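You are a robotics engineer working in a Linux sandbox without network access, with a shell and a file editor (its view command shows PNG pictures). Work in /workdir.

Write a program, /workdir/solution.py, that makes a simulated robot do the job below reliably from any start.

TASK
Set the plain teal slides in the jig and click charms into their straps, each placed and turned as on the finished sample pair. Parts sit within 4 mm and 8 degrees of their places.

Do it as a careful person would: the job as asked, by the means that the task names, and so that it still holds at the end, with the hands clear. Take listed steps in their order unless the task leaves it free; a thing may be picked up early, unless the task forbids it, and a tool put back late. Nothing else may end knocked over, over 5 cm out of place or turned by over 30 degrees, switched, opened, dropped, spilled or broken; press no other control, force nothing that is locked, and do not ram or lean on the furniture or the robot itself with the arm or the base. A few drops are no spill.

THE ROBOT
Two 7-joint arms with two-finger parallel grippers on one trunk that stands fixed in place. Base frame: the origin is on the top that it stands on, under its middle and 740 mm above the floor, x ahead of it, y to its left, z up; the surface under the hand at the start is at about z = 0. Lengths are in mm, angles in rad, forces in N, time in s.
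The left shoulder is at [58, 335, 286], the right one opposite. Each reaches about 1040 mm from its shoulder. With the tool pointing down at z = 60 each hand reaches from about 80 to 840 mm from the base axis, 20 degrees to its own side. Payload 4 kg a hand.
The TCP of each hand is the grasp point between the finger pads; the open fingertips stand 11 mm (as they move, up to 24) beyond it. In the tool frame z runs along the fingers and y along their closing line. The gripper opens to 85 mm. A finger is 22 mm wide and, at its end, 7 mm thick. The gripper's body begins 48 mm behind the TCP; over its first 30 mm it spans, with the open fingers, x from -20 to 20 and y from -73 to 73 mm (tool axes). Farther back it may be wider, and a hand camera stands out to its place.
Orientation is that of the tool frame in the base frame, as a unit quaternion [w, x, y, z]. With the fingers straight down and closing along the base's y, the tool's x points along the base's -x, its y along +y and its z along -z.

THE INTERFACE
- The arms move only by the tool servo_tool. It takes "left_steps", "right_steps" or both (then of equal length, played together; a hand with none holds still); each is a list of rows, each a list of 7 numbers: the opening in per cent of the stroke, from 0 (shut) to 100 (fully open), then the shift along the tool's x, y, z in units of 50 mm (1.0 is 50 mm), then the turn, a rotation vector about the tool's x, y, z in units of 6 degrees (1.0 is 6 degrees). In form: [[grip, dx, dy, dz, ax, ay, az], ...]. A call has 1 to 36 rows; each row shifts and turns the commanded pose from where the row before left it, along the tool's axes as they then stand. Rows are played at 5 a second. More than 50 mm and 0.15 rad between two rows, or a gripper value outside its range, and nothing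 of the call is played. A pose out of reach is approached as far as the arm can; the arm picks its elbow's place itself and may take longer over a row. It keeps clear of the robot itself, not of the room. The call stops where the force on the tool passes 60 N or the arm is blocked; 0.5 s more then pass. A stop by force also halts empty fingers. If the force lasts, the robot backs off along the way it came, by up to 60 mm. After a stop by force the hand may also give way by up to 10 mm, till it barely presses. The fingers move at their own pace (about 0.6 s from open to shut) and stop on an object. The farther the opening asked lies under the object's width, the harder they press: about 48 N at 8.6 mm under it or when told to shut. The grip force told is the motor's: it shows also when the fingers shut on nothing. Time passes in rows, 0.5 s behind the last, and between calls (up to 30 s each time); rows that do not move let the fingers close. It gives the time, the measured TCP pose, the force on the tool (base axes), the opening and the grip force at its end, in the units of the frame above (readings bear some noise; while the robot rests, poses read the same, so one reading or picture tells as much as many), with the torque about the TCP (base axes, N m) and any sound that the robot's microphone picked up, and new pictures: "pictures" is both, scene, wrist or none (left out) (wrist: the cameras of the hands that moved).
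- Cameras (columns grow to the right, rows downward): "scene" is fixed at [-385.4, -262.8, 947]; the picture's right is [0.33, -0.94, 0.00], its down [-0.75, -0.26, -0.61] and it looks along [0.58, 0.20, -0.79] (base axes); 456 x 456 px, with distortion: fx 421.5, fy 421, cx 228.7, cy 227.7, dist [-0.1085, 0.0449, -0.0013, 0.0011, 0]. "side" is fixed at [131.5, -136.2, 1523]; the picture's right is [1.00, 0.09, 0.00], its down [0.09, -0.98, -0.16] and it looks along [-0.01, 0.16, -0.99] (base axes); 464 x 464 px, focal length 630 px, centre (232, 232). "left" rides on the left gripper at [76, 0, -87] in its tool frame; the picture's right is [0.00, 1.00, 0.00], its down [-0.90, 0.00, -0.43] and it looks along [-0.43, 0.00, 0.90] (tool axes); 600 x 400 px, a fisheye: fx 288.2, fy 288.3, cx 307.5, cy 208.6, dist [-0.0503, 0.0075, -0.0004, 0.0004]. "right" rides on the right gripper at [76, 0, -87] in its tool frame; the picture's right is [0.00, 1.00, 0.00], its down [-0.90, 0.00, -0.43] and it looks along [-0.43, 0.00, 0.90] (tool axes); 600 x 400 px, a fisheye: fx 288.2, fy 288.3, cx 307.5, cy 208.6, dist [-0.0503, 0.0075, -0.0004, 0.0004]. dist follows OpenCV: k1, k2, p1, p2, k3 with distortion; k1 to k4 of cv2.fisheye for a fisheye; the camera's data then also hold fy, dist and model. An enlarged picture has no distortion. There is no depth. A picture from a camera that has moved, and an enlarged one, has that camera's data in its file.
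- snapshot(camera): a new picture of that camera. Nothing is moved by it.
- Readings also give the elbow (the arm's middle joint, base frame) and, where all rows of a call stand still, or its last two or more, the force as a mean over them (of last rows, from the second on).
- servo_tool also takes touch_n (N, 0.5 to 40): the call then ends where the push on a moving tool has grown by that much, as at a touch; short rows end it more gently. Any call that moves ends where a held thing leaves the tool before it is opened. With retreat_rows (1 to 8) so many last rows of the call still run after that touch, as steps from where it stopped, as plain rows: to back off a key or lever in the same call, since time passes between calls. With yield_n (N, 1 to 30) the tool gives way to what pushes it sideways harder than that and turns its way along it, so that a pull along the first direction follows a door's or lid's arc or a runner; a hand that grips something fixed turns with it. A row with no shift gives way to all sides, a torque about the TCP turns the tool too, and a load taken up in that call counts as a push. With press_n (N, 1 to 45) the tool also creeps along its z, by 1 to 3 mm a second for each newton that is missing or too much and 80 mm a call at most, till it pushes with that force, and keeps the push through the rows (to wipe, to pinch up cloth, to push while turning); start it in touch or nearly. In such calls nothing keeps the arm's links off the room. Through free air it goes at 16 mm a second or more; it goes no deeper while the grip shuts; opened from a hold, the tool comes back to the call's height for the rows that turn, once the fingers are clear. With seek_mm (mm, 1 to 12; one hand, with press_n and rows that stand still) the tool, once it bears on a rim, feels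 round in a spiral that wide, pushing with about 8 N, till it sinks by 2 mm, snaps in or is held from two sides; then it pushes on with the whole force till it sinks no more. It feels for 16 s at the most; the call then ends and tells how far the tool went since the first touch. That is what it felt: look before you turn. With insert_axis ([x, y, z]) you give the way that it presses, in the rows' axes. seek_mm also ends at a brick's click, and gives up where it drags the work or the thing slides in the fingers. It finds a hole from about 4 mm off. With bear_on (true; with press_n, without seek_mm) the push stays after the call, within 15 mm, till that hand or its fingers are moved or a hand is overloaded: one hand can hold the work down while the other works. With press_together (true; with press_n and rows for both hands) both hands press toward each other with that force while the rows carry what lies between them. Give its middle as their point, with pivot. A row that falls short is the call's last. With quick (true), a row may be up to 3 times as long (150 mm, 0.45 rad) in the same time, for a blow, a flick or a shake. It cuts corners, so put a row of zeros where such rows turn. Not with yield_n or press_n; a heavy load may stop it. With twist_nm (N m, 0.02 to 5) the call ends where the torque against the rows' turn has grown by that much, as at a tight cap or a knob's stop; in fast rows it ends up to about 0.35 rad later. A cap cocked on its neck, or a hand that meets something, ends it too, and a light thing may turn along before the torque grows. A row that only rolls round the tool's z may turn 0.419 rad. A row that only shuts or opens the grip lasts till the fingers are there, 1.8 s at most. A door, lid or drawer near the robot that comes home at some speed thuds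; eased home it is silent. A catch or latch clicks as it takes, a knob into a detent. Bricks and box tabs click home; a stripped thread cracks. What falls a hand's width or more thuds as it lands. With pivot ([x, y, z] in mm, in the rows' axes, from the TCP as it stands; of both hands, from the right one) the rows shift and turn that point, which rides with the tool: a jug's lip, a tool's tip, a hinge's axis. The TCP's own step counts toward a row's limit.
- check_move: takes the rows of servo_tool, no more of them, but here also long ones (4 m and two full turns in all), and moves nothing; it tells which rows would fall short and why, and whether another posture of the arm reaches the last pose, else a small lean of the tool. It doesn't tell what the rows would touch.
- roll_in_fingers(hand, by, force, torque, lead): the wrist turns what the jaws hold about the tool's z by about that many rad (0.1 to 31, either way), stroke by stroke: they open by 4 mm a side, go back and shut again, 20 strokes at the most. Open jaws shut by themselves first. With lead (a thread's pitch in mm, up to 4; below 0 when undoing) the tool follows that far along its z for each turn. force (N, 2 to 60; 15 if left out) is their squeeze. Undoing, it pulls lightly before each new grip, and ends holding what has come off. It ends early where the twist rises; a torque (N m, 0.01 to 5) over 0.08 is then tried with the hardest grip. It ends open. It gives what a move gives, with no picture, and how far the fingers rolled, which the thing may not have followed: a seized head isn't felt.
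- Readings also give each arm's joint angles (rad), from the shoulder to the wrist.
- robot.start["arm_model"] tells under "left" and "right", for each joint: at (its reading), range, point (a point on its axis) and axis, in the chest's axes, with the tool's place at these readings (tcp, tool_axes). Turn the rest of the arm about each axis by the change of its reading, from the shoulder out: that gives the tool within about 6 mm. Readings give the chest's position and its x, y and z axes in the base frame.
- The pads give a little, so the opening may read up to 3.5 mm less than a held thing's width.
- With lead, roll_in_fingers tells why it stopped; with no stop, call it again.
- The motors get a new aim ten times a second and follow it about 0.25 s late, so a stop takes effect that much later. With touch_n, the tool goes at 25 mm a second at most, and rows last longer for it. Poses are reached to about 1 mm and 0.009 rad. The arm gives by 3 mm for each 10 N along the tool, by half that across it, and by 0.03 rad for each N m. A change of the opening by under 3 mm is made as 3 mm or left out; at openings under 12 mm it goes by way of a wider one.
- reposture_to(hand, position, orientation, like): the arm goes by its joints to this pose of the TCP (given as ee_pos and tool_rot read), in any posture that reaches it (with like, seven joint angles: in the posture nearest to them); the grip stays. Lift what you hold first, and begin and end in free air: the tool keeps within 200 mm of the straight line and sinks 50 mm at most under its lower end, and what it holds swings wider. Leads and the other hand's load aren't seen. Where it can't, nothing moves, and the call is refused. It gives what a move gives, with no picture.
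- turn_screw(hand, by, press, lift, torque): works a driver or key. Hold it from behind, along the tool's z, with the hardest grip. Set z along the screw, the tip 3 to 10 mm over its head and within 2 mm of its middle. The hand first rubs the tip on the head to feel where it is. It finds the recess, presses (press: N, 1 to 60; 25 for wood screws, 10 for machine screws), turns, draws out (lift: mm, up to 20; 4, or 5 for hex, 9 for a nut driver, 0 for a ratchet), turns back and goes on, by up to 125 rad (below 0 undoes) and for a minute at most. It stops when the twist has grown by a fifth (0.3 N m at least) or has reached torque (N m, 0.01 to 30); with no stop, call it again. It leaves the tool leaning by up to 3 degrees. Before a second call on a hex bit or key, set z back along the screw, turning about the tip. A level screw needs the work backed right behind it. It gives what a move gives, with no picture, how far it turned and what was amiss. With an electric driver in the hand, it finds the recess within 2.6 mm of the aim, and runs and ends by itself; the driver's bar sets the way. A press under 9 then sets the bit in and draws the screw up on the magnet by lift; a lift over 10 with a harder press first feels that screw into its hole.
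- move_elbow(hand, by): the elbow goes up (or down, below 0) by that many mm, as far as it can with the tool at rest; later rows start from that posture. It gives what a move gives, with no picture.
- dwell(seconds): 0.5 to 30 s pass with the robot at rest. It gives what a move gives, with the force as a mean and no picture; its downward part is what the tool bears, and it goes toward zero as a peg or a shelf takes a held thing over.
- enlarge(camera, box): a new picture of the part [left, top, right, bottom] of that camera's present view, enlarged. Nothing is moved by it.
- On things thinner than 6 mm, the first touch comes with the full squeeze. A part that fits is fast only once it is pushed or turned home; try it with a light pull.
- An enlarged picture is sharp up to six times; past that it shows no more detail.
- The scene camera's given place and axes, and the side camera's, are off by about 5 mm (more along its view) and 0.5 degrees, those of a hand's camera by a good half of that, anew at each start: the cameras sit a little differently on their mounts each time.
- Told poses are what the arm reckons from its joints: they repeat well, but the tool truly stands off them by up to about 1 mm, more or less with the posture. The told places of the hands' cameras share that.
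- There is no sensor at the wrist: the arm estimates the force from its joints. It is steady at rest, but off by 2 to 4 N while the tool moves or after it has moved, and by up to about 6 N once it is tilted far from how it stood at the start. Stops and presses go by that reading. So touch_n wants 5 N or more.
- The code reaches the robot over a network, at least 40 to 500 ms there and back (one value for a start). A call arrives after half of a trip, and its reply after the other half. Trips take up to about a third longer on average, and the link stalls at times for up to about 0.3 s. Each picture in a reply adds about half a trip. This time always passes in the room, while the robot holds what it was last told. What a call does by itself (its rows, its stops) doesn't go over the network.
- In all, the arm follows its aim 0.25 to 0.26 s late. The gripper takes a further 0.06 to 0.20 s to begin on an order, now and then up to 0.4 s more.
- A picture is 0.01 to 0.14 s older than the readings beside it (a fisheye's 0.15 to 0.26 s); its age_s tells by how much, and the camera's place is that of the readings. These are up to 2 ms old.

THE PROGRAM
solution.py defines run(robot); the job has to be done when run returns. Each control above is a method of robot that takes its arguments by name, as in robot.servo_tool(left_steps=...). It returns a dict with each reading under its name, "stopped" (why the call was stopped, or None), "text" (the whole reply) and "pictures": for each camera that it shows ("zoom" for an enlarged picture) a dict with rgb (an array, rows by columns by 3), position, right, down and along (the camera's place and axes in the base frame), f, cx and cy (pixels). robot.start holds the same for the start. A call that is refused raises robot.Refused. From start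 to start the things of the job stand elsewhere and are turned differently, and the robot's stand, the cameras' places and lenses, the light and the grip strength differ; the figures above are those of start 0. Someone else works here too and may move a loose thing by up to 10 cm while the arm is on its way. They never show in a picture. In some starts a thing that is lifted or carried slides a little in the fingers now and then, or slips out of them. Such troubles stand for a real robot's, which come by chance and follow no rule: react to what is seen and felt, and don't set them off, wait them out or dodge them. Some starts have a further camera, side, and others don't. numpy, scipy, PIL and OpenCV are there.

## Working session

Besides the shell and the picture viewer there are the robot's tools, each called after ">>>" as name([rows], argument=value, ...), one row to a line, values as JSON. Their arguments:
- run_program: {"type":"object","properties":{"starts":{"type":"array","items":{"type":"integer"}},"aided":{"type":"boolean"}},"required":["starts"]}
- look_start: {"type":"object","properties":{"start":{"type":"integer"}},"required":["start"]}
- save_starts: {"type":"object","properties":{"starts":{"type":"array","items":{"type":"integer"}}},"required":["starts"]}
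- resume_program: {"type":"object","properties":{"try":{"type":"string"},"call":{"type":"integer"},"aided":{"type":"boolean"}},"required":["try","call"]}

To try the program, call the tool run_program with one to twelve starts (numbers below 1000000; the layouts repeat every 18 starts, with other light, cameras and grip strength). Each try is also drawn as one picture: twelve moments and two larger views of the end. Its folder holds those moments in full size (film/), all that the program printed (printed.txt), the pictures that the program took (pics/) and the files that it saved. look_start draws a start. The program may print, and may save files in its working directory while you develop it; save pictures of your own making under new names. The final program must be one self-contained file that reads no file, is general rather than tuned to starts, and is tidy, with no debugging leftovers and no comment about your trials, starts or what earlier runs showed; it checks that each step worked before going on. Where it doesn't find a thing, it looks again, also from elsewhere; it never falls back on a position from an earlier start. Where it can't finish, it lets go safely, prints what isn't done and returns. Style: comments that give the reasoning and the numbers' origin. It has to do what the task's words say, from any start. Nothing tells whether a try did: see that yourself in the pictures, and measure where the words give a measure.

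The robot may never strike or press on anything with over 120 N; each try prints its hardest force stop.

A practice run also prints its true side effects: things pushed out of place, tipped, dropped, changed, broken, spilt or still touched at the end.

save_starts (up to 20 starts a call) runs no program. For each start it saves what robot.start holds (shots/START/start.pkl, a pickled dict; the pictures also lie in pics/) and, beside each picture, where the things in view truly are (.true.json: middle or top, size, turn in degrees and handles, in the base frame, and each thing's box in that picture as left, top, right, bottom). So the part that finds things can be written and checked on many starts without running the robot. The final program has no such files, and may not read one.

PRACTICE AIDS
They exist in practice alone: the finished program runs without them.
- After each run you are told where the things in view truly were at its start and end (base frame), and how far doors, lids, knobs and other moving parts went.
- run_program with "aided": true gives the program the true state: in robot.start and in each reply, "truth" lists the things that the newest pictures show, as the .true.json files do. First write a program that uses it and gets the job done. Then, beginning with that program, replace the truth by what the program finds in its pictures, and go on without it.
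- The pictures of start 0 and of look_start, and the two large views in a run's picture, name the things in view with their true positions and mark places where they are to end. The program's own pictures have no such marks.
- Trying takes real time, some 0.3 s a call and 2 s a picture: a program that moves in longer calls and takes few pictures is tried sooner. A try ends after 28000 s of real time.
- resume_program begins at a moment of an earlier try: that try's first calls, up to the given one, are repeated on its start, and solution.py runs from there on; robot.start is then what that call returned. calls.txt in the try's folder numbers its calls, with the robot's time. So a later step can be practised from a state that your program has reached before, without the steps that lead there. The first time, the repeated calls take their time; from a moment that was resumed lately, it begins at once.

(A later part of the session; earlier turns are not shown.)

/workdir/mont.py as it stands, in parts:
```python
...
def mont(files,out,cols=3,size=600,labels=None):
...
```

View /tmp/m1.png

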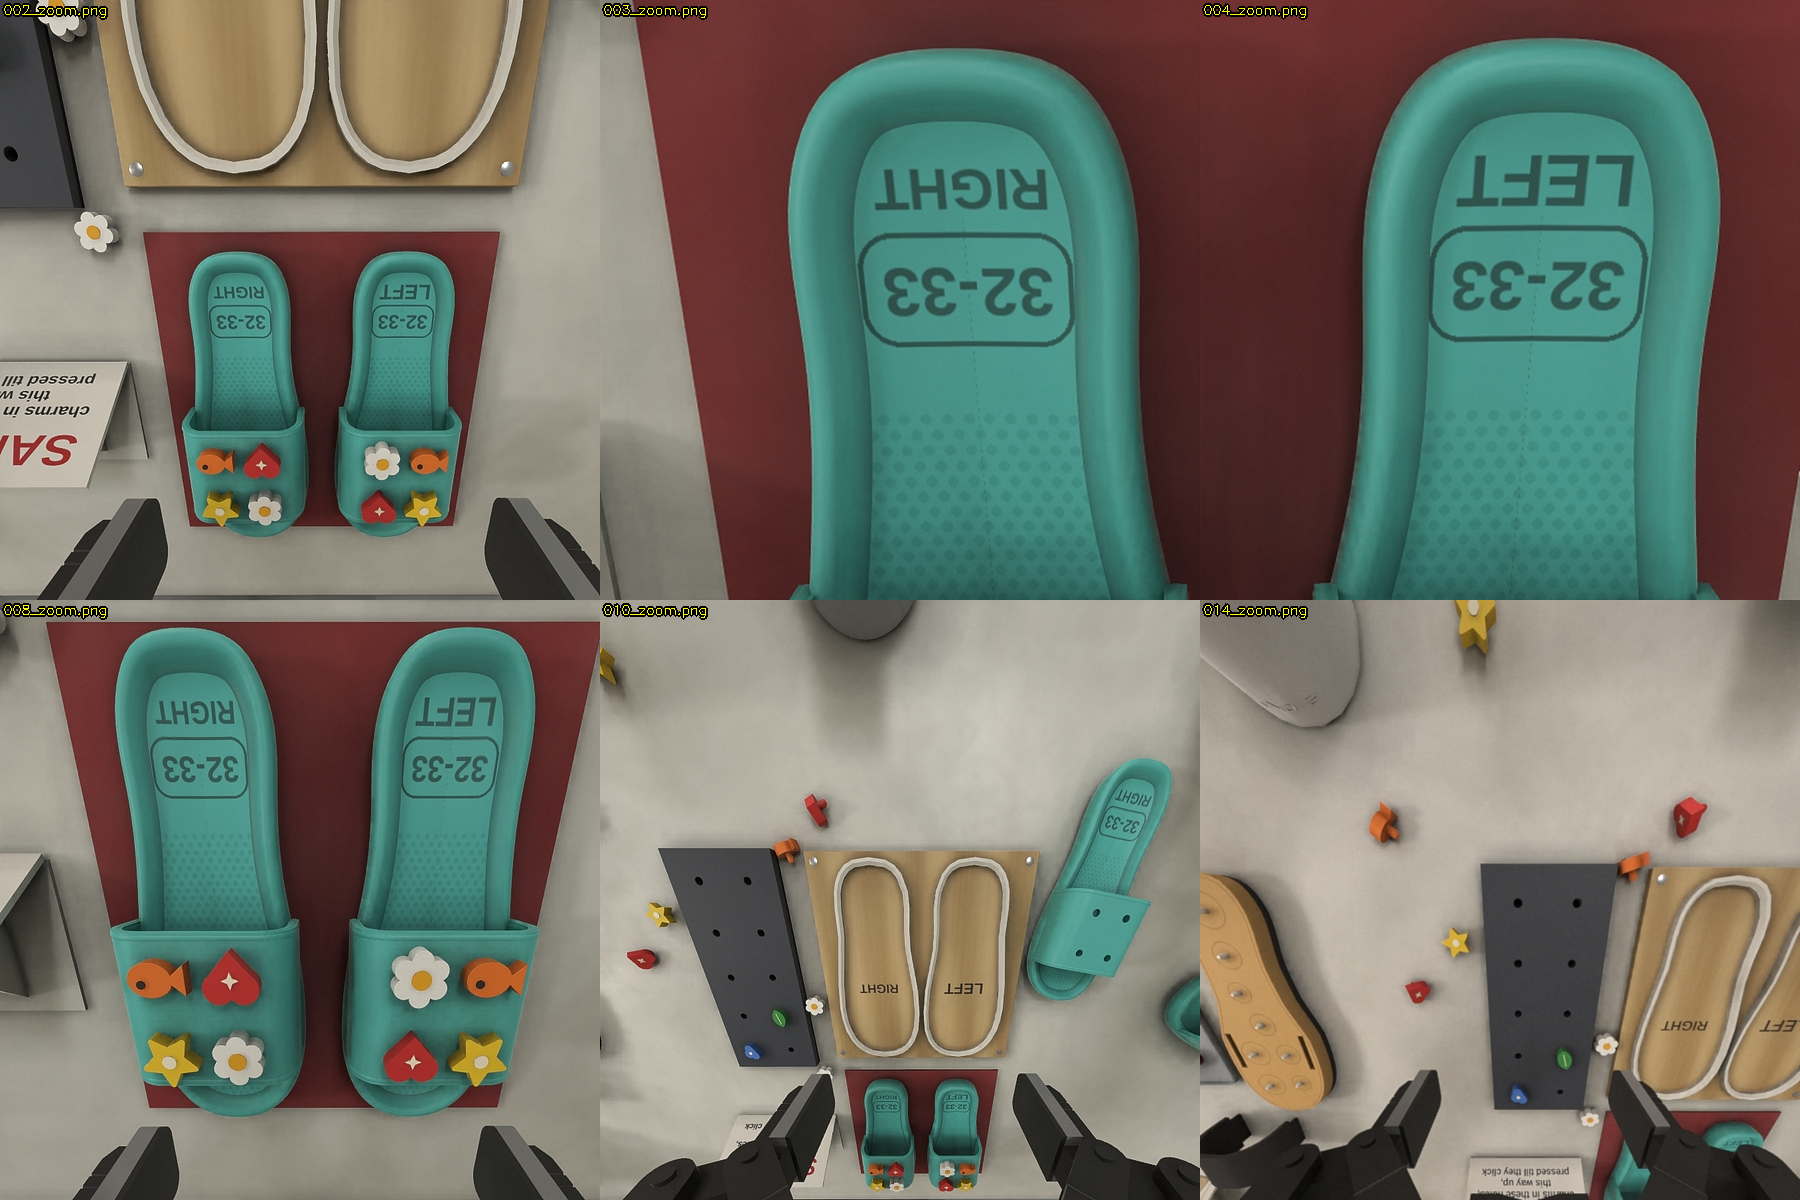

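View /tmp/m2.png

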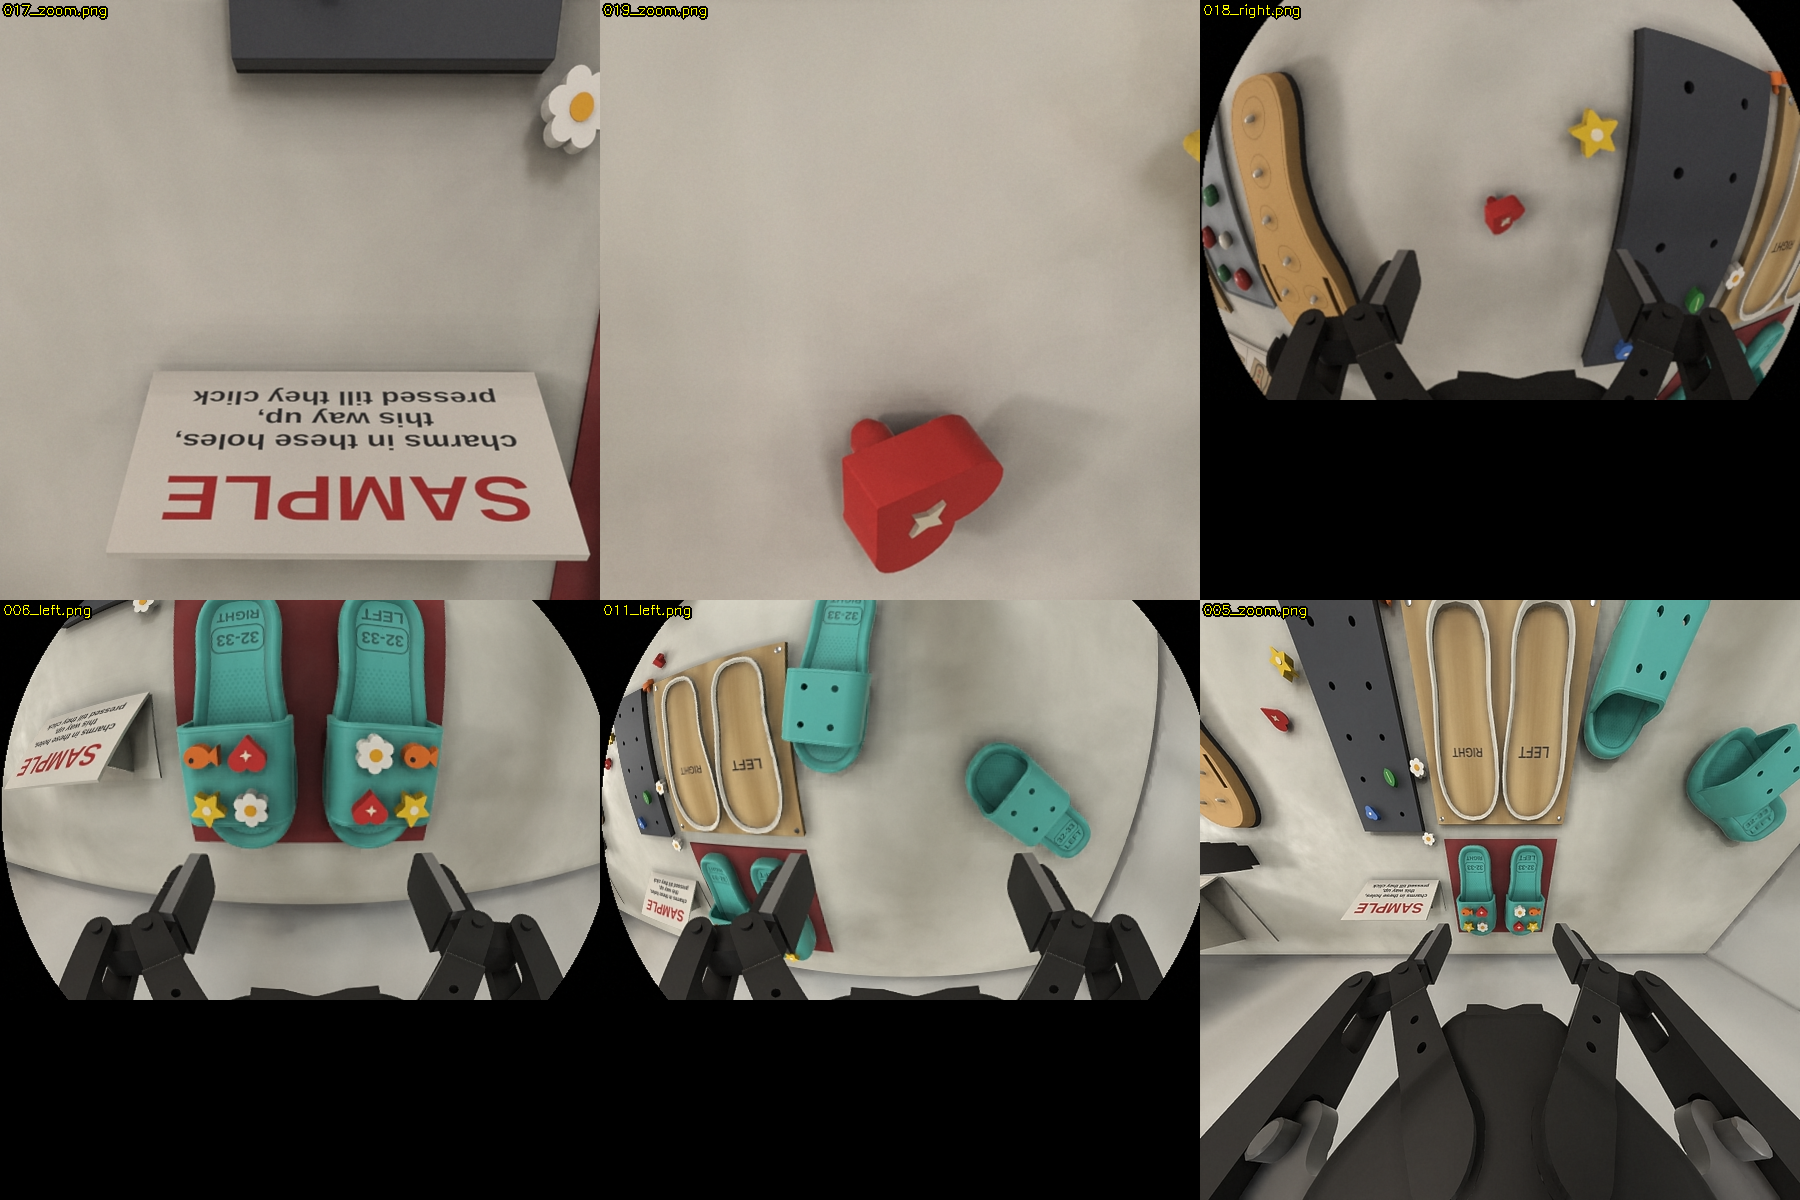

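```bash
cd /workdir; cat > cam.py <<'E'
import numpy as np, cv2, json, pickle
def load(path):
    d=json.load(open(path.replace('.png','.json'))); d={k:(np.array(v) if isinstance(v,list) else v) for k,v in d.items()}
    d['rgb']=cv2.imread(path)[:,:,::-1].copy(); return d
def project(p,X):
    X=np.asarray(X,float)-p['position']
    x=X@p['right']; y=X@p['down']; z=X@p['along']
    m=p.get('model'); fy=p.get('fy',p['f'])
    if m=='fisheye':
        r=np.hypot(x,y)+1e-9; th=np.arctan2(r,z); k=p['dist']; t2=th*th
        s=th*(1+t2*(k[0]+t2*(k[1]+t2*(k[2]+t2*k[3]))))/r; a,b=x*s,y*s
    else:
        z=np.maximum(z,1e-3); a,b=x/z,y/z
        if m=='radial':
            k=p['dist']; r2=a*a+b*b; s=1+r2*(k[0]+r2*(k[1]+r2*k[4]))
            a,b=a*s+2*k[2]*a*b+k[3]*(r2+2*a*a), b*s+k[2]*(r2+2*b*b)+2*k[3]*a*b
    return np.stack([a*p['f']+p['cx'],b*fy+p['cy']],-1)
def ortho(p,x0,x1,y0,y1,z,res):
    # picture up = +x, left = +y
    xs=np.arange(x1,x0,-res); ys=np.arange(y1,y0,-res)
    X=np.stack([*np.meshgrid(xs,ys,indexing='ij'),np.full((len(xs),len(ys)),z)],-1)
    uv=project(p,X).astype(np.float32)
    return cv2.remap(p['rgb'],uv[...,0],uv[...,1],cv2.INTER_CUBIC)
E
cat > /tmp/a.py <<'E'
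import sys; sys.path.insert(0,'/workdir')
from cam import *; from mont import mont
import glob
ims=[];lab=[]
for s in range(18):
    st=pickle.load(open(f'shots/{s}/start.pkl','rb'))
    for f in glob.glob(f'shots/{s}/pics/*.true.json'):
        for t in json.load(open(f))['things']:
            if t['name']=='sample sign': c=t['centre']
    x=c[0]-9+50;y=c[1]+220
    for cam in ('left','scene','side'):
        ims.append(ortho(st['pictures'][cam],x-100,x+100,y-110,y+110,70,1)[:,:,::-1]); lab.append(f'{s} {cam}')
mont(ims,'/tmp/m1.png',9,220,lab)
mont([f'shots/{s}/pics/000_scene.png' for s in range(18)],'/tmp/m2.png',5,400,[str(s) for s in range(18)])
mont([f'shots/{s}/pics/000_side.png' for s in range(18)],'/tmp/m3.png',5,400,[str(s) for s in range(18)])
E
python3 /tmp/a.py
```

```text
(no output)
```

View /tmp/m1.png

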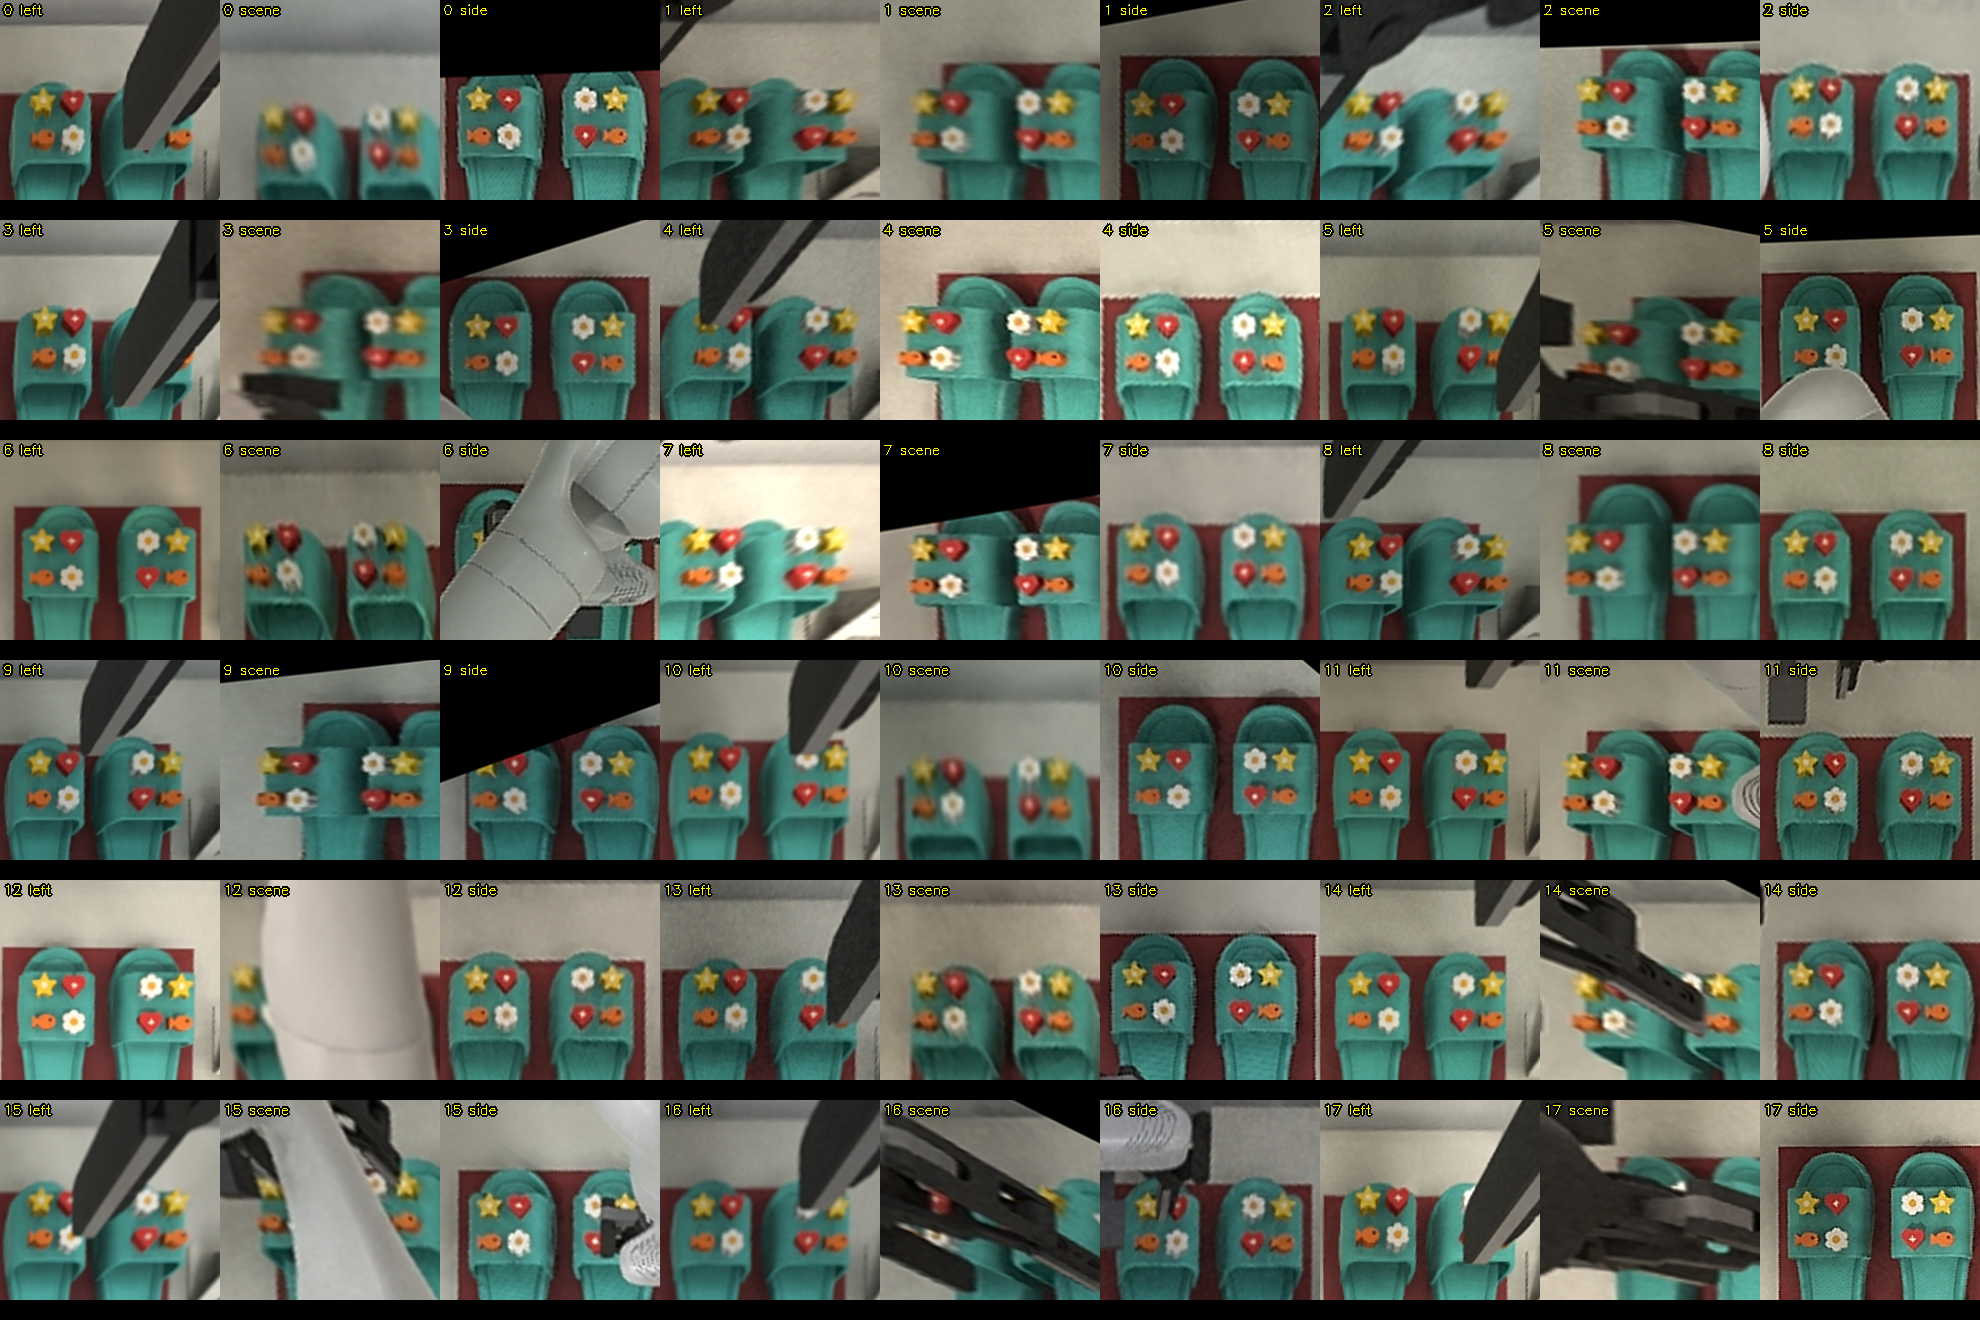

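View /tmp/m2.png

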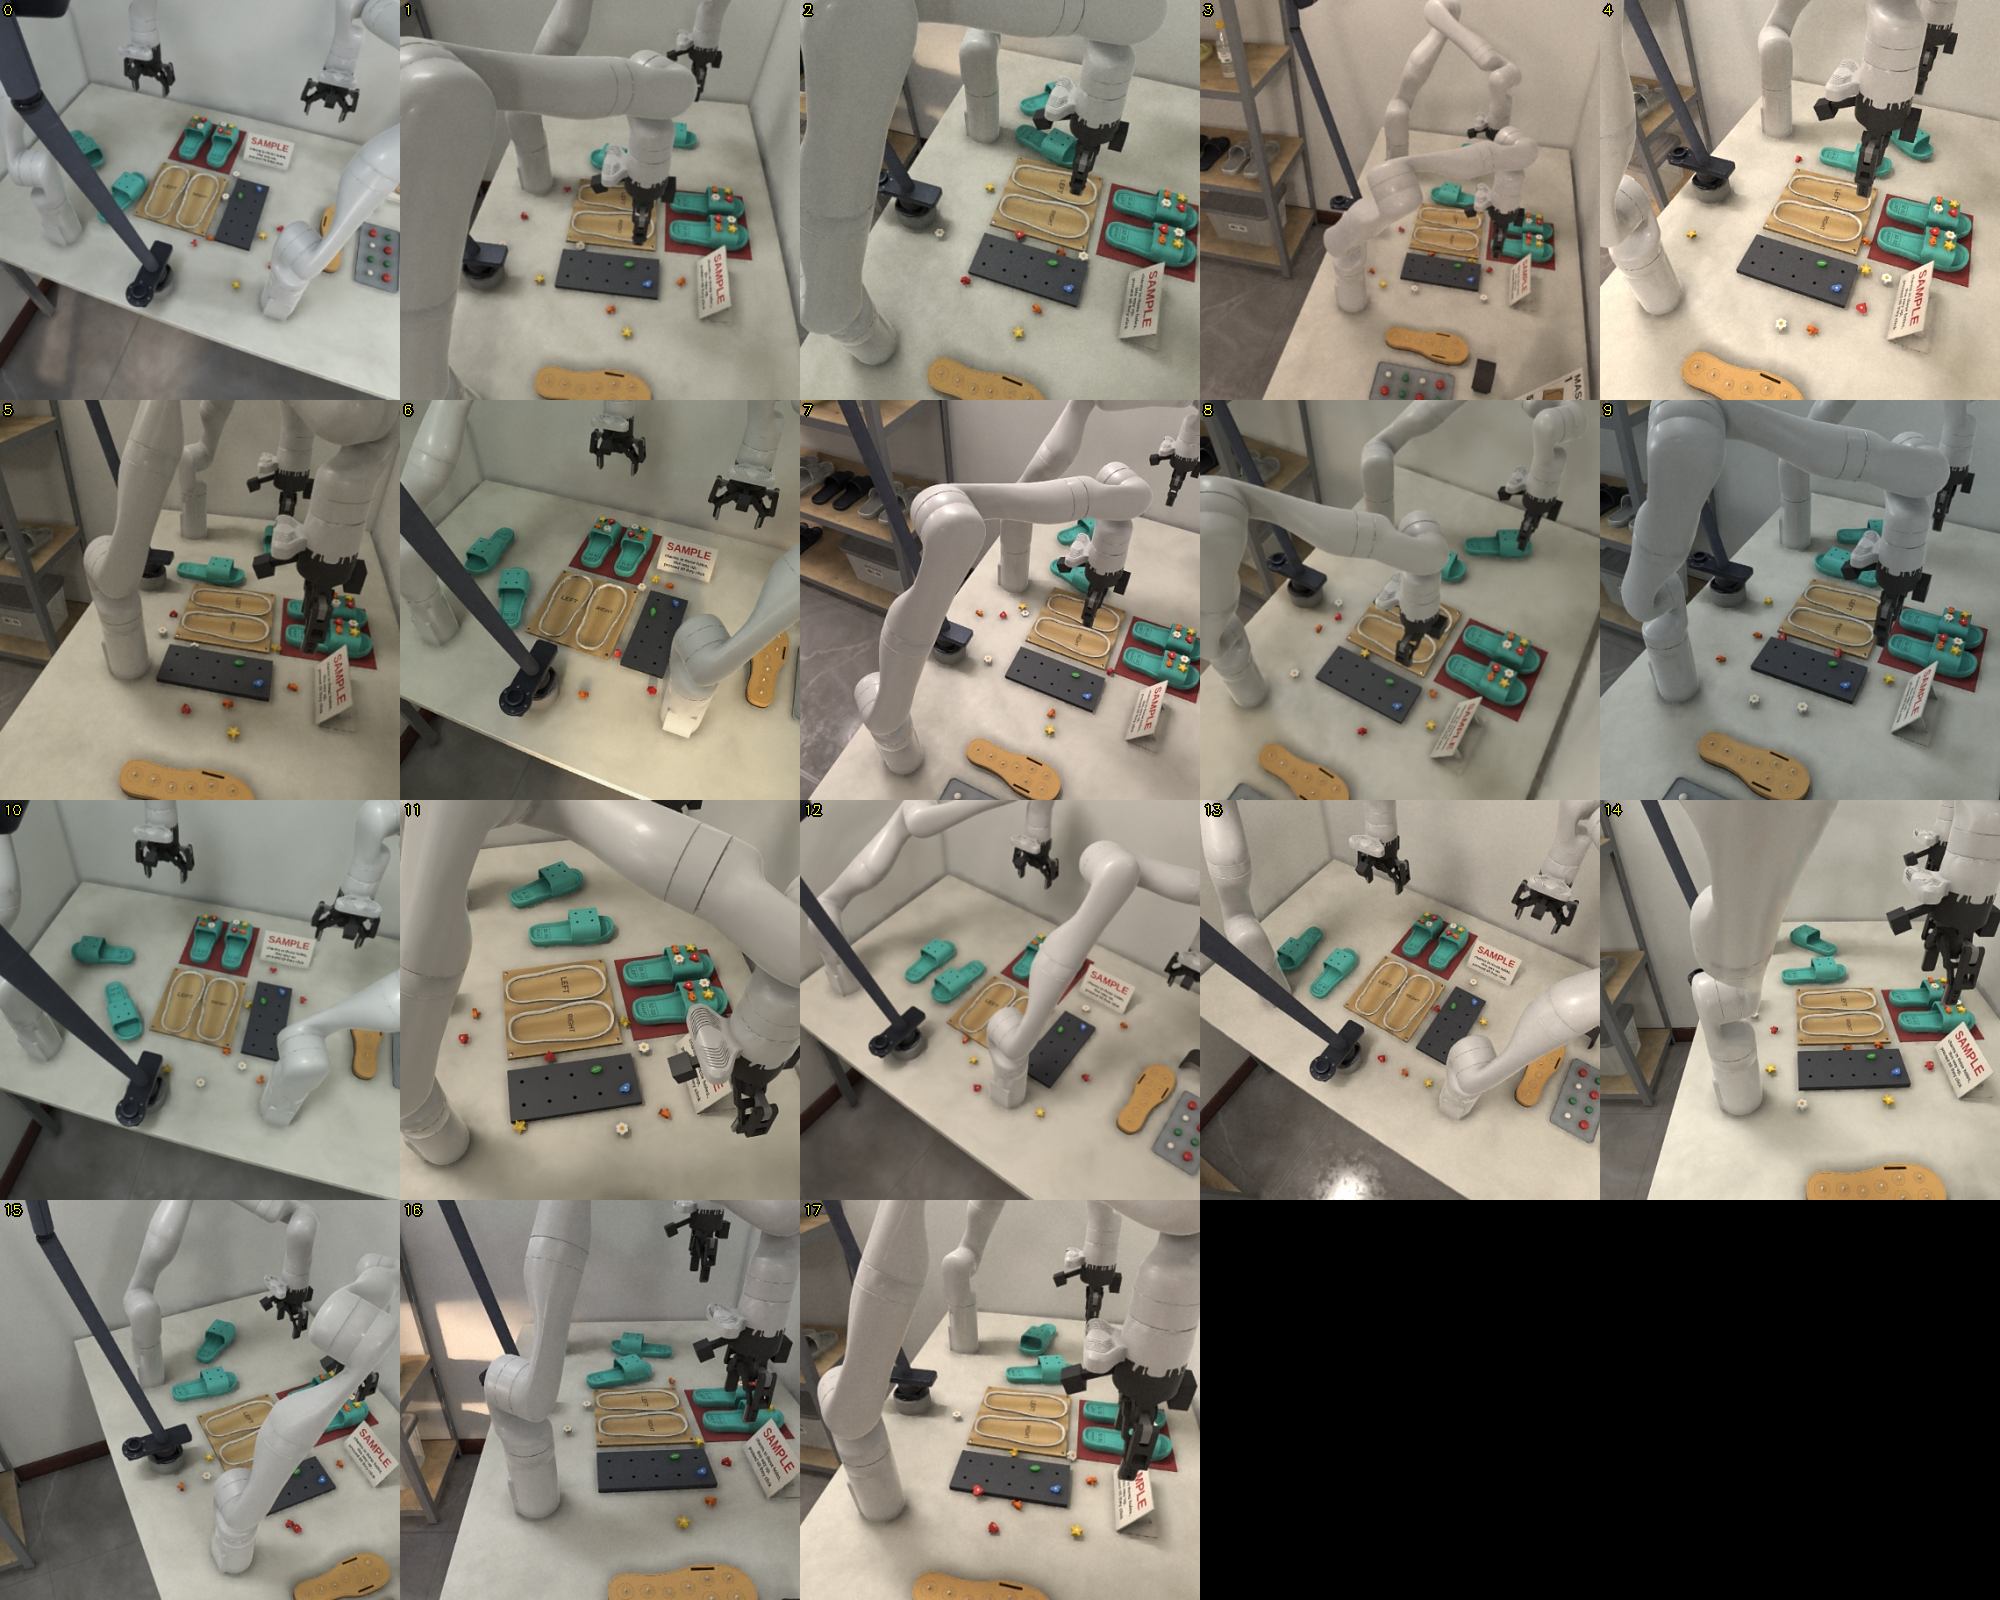

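View /tmp/m3.png

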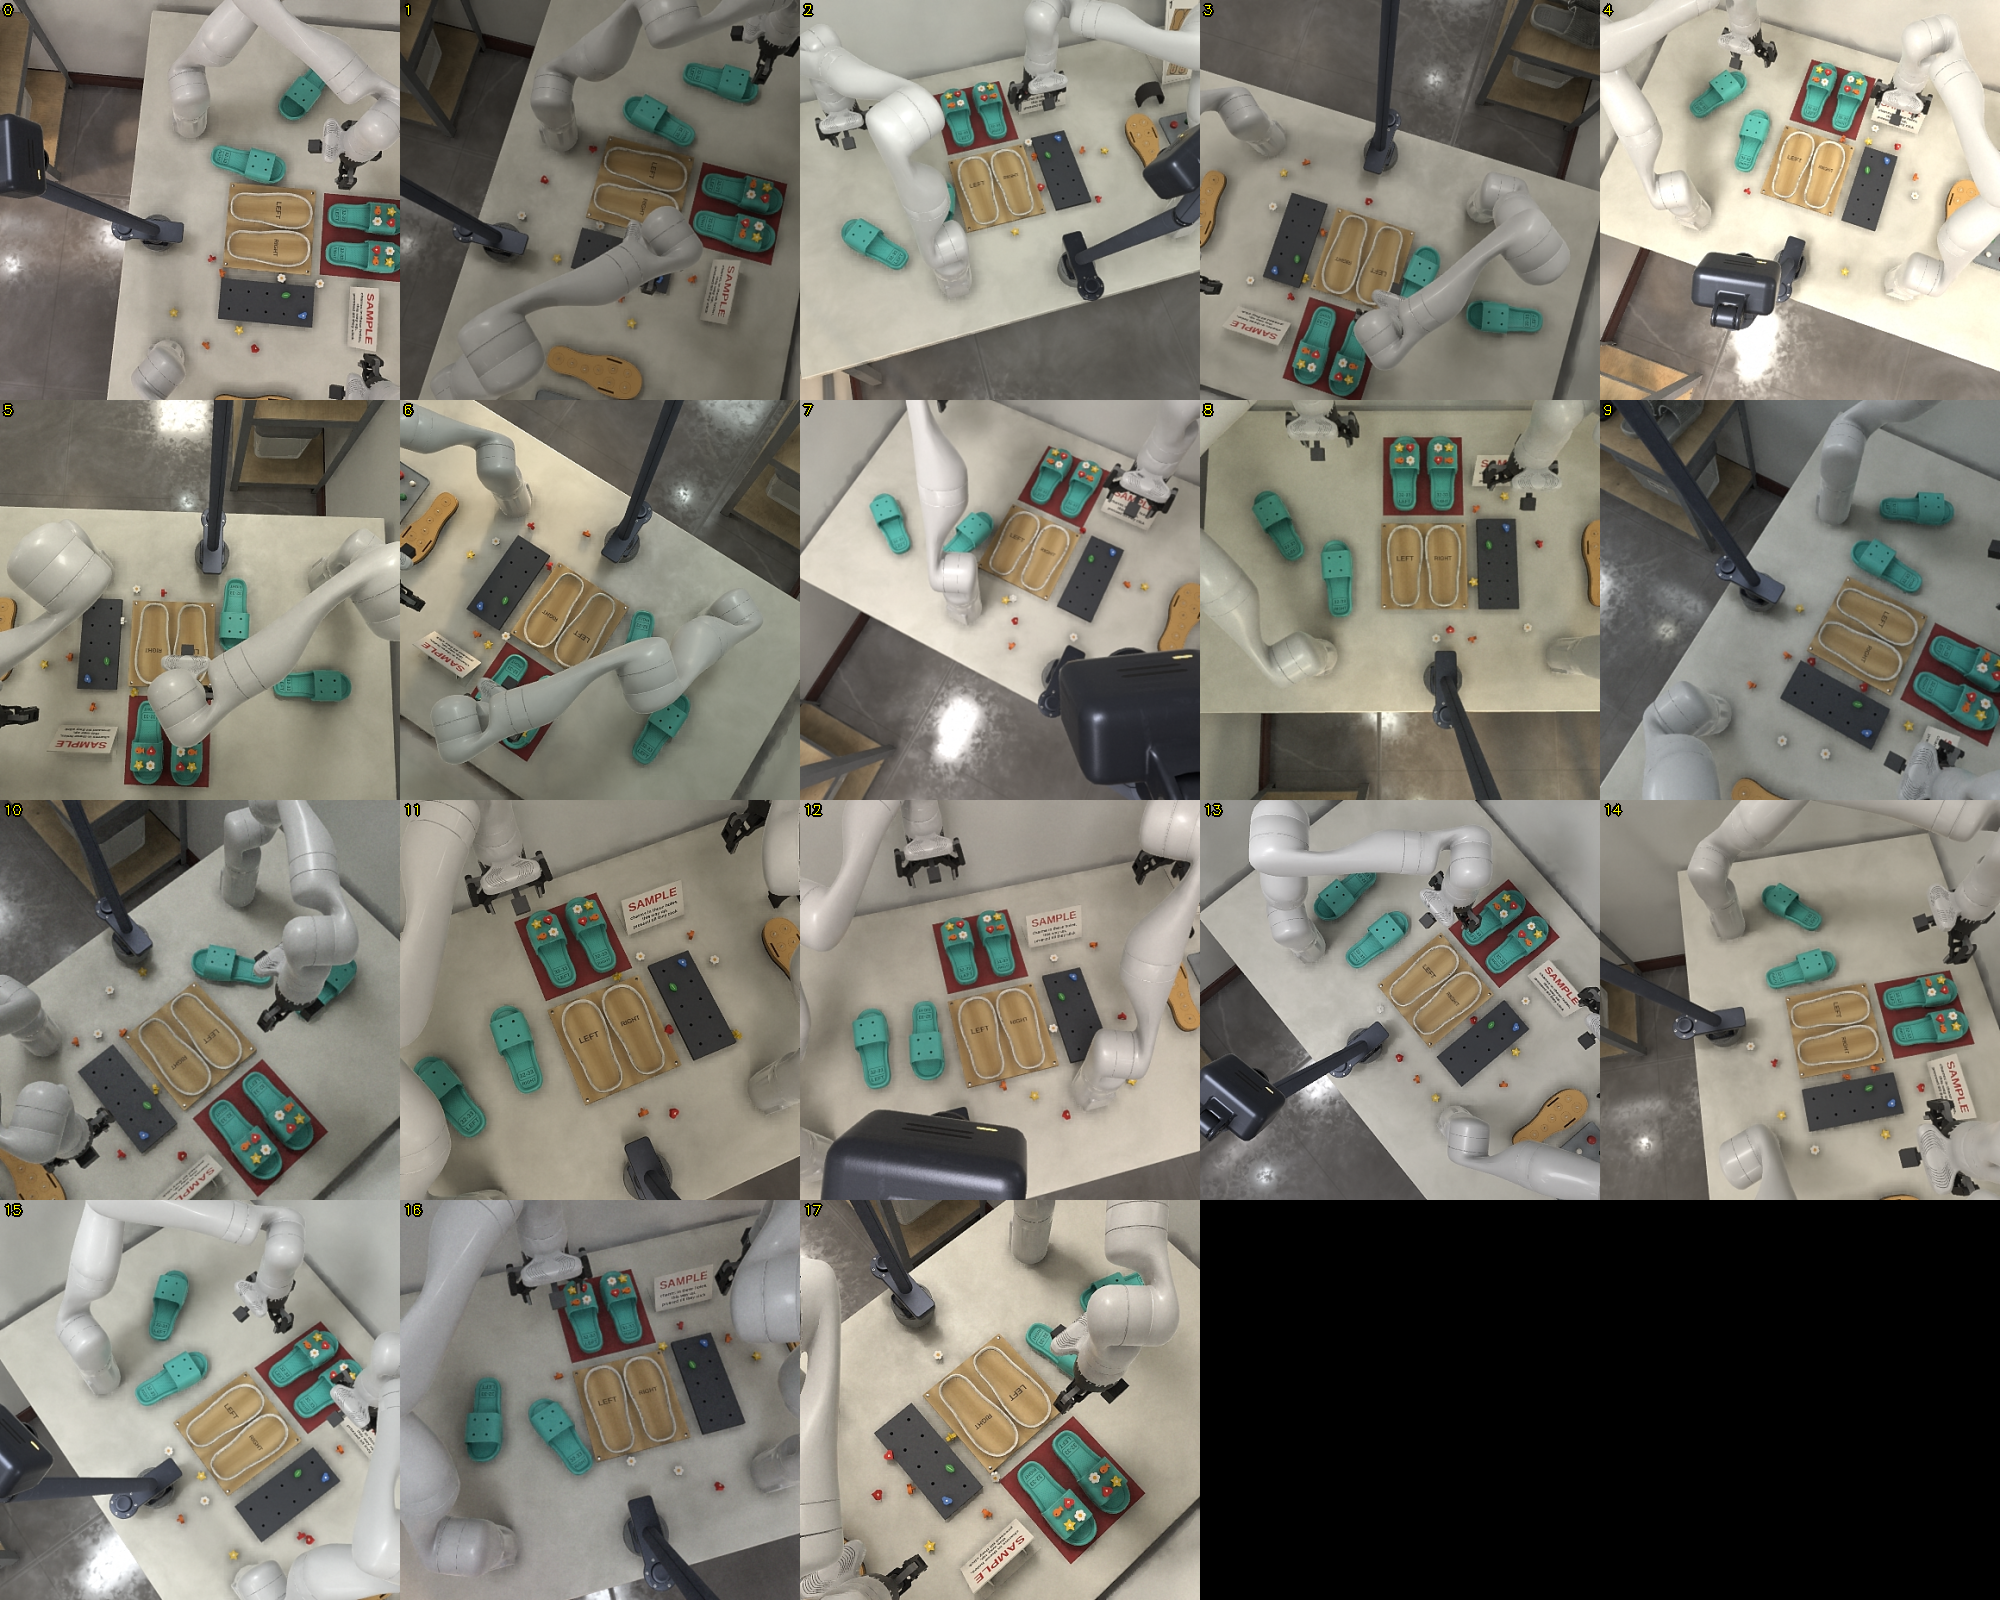

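```bash
cd /workdir; mkdir -p dev; cat > dev/x_base.py <<'E'
import numpy as np, pickle, cv2
from scipy.spatial.transform import Rotation as Rot
def quat2R(q): return Rot.from_quat([q[1],q[2],q[3],q[0]]).as_matrix()
DOWN=np.diag([-1.,1,-1])
def Rz(a): return Rot.from_euler('z',a,degrees=True).as_matrix()
def Ry(a): return Rot.from_euler('y',a,degrees=True).as_matrix()
def Rx(a): return Rot.from_euler('x',a,degrees=True).as_matrix()
def project(p,X):
    X=np.asarray(X,float)-p['position']
    x=X@p['right']; y=X@p['down']; z=X@p['along']
    m=p.get('model'); fy=p.get('fy',p['f'])
    if m=='fisheye':
        r=np.hypot(x,y)+1e-9; th=np.arctan2(r,z); k=p['dist']; t2=th*th
        s=th*(1+t2*(k[0]+t2*(k[1]+t2*(k[2]+t2*k[3]))))/r; a,b=x*s,y*s
    else:
        z=np.maximum(z,1e-3); a,b=x/z,y/z
    return np.stack([a*p['f']+p['cx'],b*fy+p['cy']],-1)
class B:
    def __init__(s,robot):
        s.r=robot; s.last=robot.start; s.cam={}; s.log=[]; s.g={'left':100,'right':100}
        for h in('left','right'):
            p=robot.start['pictures'].get(h)
            if p is None: p=robot.snapshot(camera=h)['pictures'][h]
            t,R=s.pose(h)
            s.cam[h]=dict(p,position=R.T@(p['position']-t),right=R.T@p['right'],down=R.T@p['down'],along=R.T@p['along'])
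    def pose(s,h): return np.array(s.last[h+'_ee_pos']),quat2R(s.last[h+'_tool_rot'])
    def move(s,h,p,R=None,g=None,step=45,rest=2,**kw):
        p0,R0=s.pose(h)
        if R is None: R=R0
        if g is not None: s.g[h]=g
        g=s.g[h]
        rv=Rot.from_matrix(R0.T@R).as_rotvec(); d=np.array(p)-p0
        n=int(max(1,np.ceil(np.linalg.norm(d)/step),np.ceil(np.linalg.norm(rv)/0.14)))
        rows=[];Rc=R0
        for i in range(n):
            rows.append([g,*(Rc.T@d/n/50),*(np.degrees(rv/n)/6)])
            Rc=Rc@Rot.from_rotvec(rv/n).as_matrix()
        rows+= [[g,0,0,0,0,0,0]]*rest
        s.last=s.r.servo_tool(**{h+'_steps':[[float(x) for x in r] for r in rows]},**kw)
        t,Rn=s.pose(h); e=np.linalg.norm(t-p)
        if e>2 or s.last['stopped']: print('short',h,np.round(p),t,s.last['stopped'],s.last['text'].split('clock')[0])
        return s.last
    def zoom(s,h,X,rad,tag=''):
        t,R=s.pose(h); Xl=R.T@(np.array(X,float)-t); c=s.cam[h]
        u,v=project(c,Xl); w=max(8,c['f']*np.arctan(rad/np.linalg.norm(Xl-c['position'])))
        box=[int(max(0,u-w)),int(max(0,v-w)),int(min(600,u+w)),int(min(400,v+w))]
        z=s.r.enlarge(camera=h,box=box); p=z['pictures']['zoom']
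        s.log.append(dict(p,hand=h,tag=tag,t=t,R=R,box=box,q=s.last[h+'_joint angles'],gap=s.last[h+'_finger_gap']))
        return p
    def look(s,h,X,dist,R,rad,tag='',off=0):
        c=s.cam[h]; a=Ry(off)@c['along']
        s.move(h,np.array(X)-R@(c['position']+a*dist),R)
        return s.zoom(h,X,rad,tag)
    def save(s): pickle.dump(s.log,open('log.pkl','wb'))
E
cat > dev/x1.py <<'E'
def run(robot):
    b=B(robot)
    print(b.cam['left']['position'],b.cam['left']['along'],b.cam['right']['position'],b.cam['right']['along'])
    X=[315,-160,14]
    b.move('left',[420,300,300],DOWN)
    for yaw,tilt,d in [(0,0,260),(45,0,260),(90,0,260),(135,0,260),(90,-25,260),(45,20,260),(0,-25,260),(-45,0,260),(-90,0,260),(-45,-25,330),(0,0,200)]:
        b.look('right',X,d,Rz(yaw)@DOWN@Ry(tilt),130,'cal')
    # close views of lying charms
    for nm,X in (('heart45',[291,-288,8]),('star',[247,-239,9])):
        for yaw,tilt in [(0,-25),(0,15),(90,15),(-90,15)]:
            b.look('right',X,170,Rz(yaw)@DOWN@Ry(tilt),20,nm)
    b.move('right',[420,-350,300],DOWN)
    X=[315,-160,14]
    for yaw,tilt,d in [(0,0,260),(-45,0,260),(-90,0,260),(-135,0,260),(-90,-25,260),(-45,20,260),(0,-25,260),(45,0,260),(0,0,200)]:
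        b.look('left',X,d,Rz(yaw)@DOWN@Ry(tilt),130,'cal')
    b.move('left',[420,0,250],DOWN)
    for y in (98,-8):
        b.look('left',[627,y,72],200,DOWN@Ry(25.4),45,'sample')
    b.look('left',[315,45,6],330,DOWN@Ry(25.4),135,'jig')
    b.look('left',[315,45,6],280,DOWN@Ry(-15),135,'jig')
    b.look('left',[234,222,30],330,DOWN@Ry(25.4),125,'slide')
    b.save()
E
cat > dev/mk.sh <<'E'
#!/bin/bash
cd /workdir/dev; cat "$@" > ../solution.py
E
chmod +x dev/mk.sh; dev/mk.sh x_base.py x1.py
```

```text
(no output)
```

>>> run_program(starts=[0])

```text
start 0: the program ran to its end; ended at 115 s after 69 calls; force stops 0; side effects: none; picture: runs/004_start0/film.png
truly, at the start (base frame, mm): plain teal left-foot slide middle [387.0, 458.0, 30.0], turned 146.0 degrees; plain teal right-foot slide middle [234.0, 222.0, 30.0], turned -100.0 degrees; star charm middle [66.0, -211.0, 9.0], turned -134.0 degrees; heart charm middle [291.0, -288.0, 8.0], turned -41.0 degrees; fish charm middle [163.0, -286.0, 7.0], turned -37.0 degrees; flower charm middle [457.0, -95.0, 9.0], turned 46.0 degrees; flower charm middle [351.0, -90.0, 9.0], turned -42.0 degrees; star charm middle [247.0, -239.0, 9.0], turned -37.0 degrees; heart charm middle [155.0, -52.0, 11.0], turned -153.0 degrees; fish charm middle [190.0, -90.0, 7.0], turned -72.0 degrees; sample sign middle [584.0, -175.0, 46.0], turned -90.0 degrees; cloud charm middle [415.0, -186.0, 15.0], turned -150.0 degrees; sandal strap middle [485.0, -520.0, 35.0], turned -95.0 degrees; finished left-foot sample middle [575.0, 98.0, 38.0], turned -90.0 degrees; leaf charm middle [365.0, -135.0, 15.0], turned -75.0 degrees; left-foot massage sole middle [315.0, -445.0, 15.0], turned -92.0 degrees
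truly, at the end (base frame, mm): plain teal left-foot slide middle [387.0, 458.0, 30.0], turned 146.0 degrees; plain teal right-foot slide middle [234.0, 222.0, 30.0], turned -100.0 degrees; star charm middle [66.0, -211.0, 9.0], turned -134.0 degrees; heart charm middle [291.0, -288.0, 8.0], turned -41.0 degrees; fish charm middle [163.0, -286.0, 7.0], turned -37.0 degrees; flower charm middle [457.0, -95.0, 9.0], turned 46.0 degrees; flower charm middle [351.0, -90.0, 9.0], turned -42.0 degrees; star charm middle [247.0, -239.0, 9.0], turned -37.0 degrees; heart charm middle [155.0, -52.0, 11.0], turned -153.0 degrees; fish charm middle [190.0, -90.0, 7.0], turned -72.0 degrees; sandal strap middle [485.0, -520.0, 35.0], turned -95.0 degrees; left-foot massage sole middle [315.0, -445.0, 15.0], turned -92.0 degrees; cloud charm middle [415.0, -186.0, 15.0], turned -150.0 degrees; leaf charm middle [365.0, -135.0, 15.0], turned -75.0 degrees; large red knob middle [372.0, -561.0, 12.0], turned -90.0 degrees; sample sign middle [584.0, -175.0, 46.0], turned -90.0 degrees
[ 76.1  -0.2 -86.3] [-0.4294 -0.0011  0.9031] [ 76.22806712   0.11952434 -86.15240854] [-0.42969628 -0.00114386  0.90295985]
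short right [ 340. -185.  163.] [ 328.1 -189.8  163.1] None 
short right [ 220. -160.  134.] [ 231.8 -158.   138.1] None 
short right [ 265. -288.   70.] [ 288.1 -215.6   92.5] None 
short right [ 221. -239.   71.] [ 281.9 -298.1   72.9] None 
short right [ 247. -260.   73.] [ 247.5 -226.1   73.4] None 
short left [ 340. -135.  163.] [ 324.3 -128.7  162. ] None 
short left [659.  98. 161.] [614.9  80.9 176.7] None 
short left [659.  -8. 161.] [615.1  79.8 176.8] None
```

```bash
cd /workdir; ls runs; cat runs/*4_start0/printed.txt
```

```text
002_start1
003_start0
004_start0
[ 76.1  -0.2 -86.3] [-0.4294 -0.0011  0.9031] [ 76.22806712   0.11952434 -86.15240854] [-0.42969628 -0.00114386  0.90295985]
short right [ 340. -185.  163.] [ 328.1 -189.8  163.1] None 
short right [ 220. -160.  134.] [ 231.8 -158.   138.1] None 
short right [ 265. -288.   70.] [ 288.1 -215.6   92.5] None 
short right [ 221. -239.   71.] [ 281.9 -298.1   72.9] None 
short right [ 247. -260.   73.] [ 247.5 -226.1   73.4] None 
short left [ 340. -135.  163.] [ 324.3 -128.7  162. ] None 
short left [659.  98. 161.] [614.9  80.9 176.7] None 
short left [659.  -8. 161.] [615.1  79.8 176.8] None 
```

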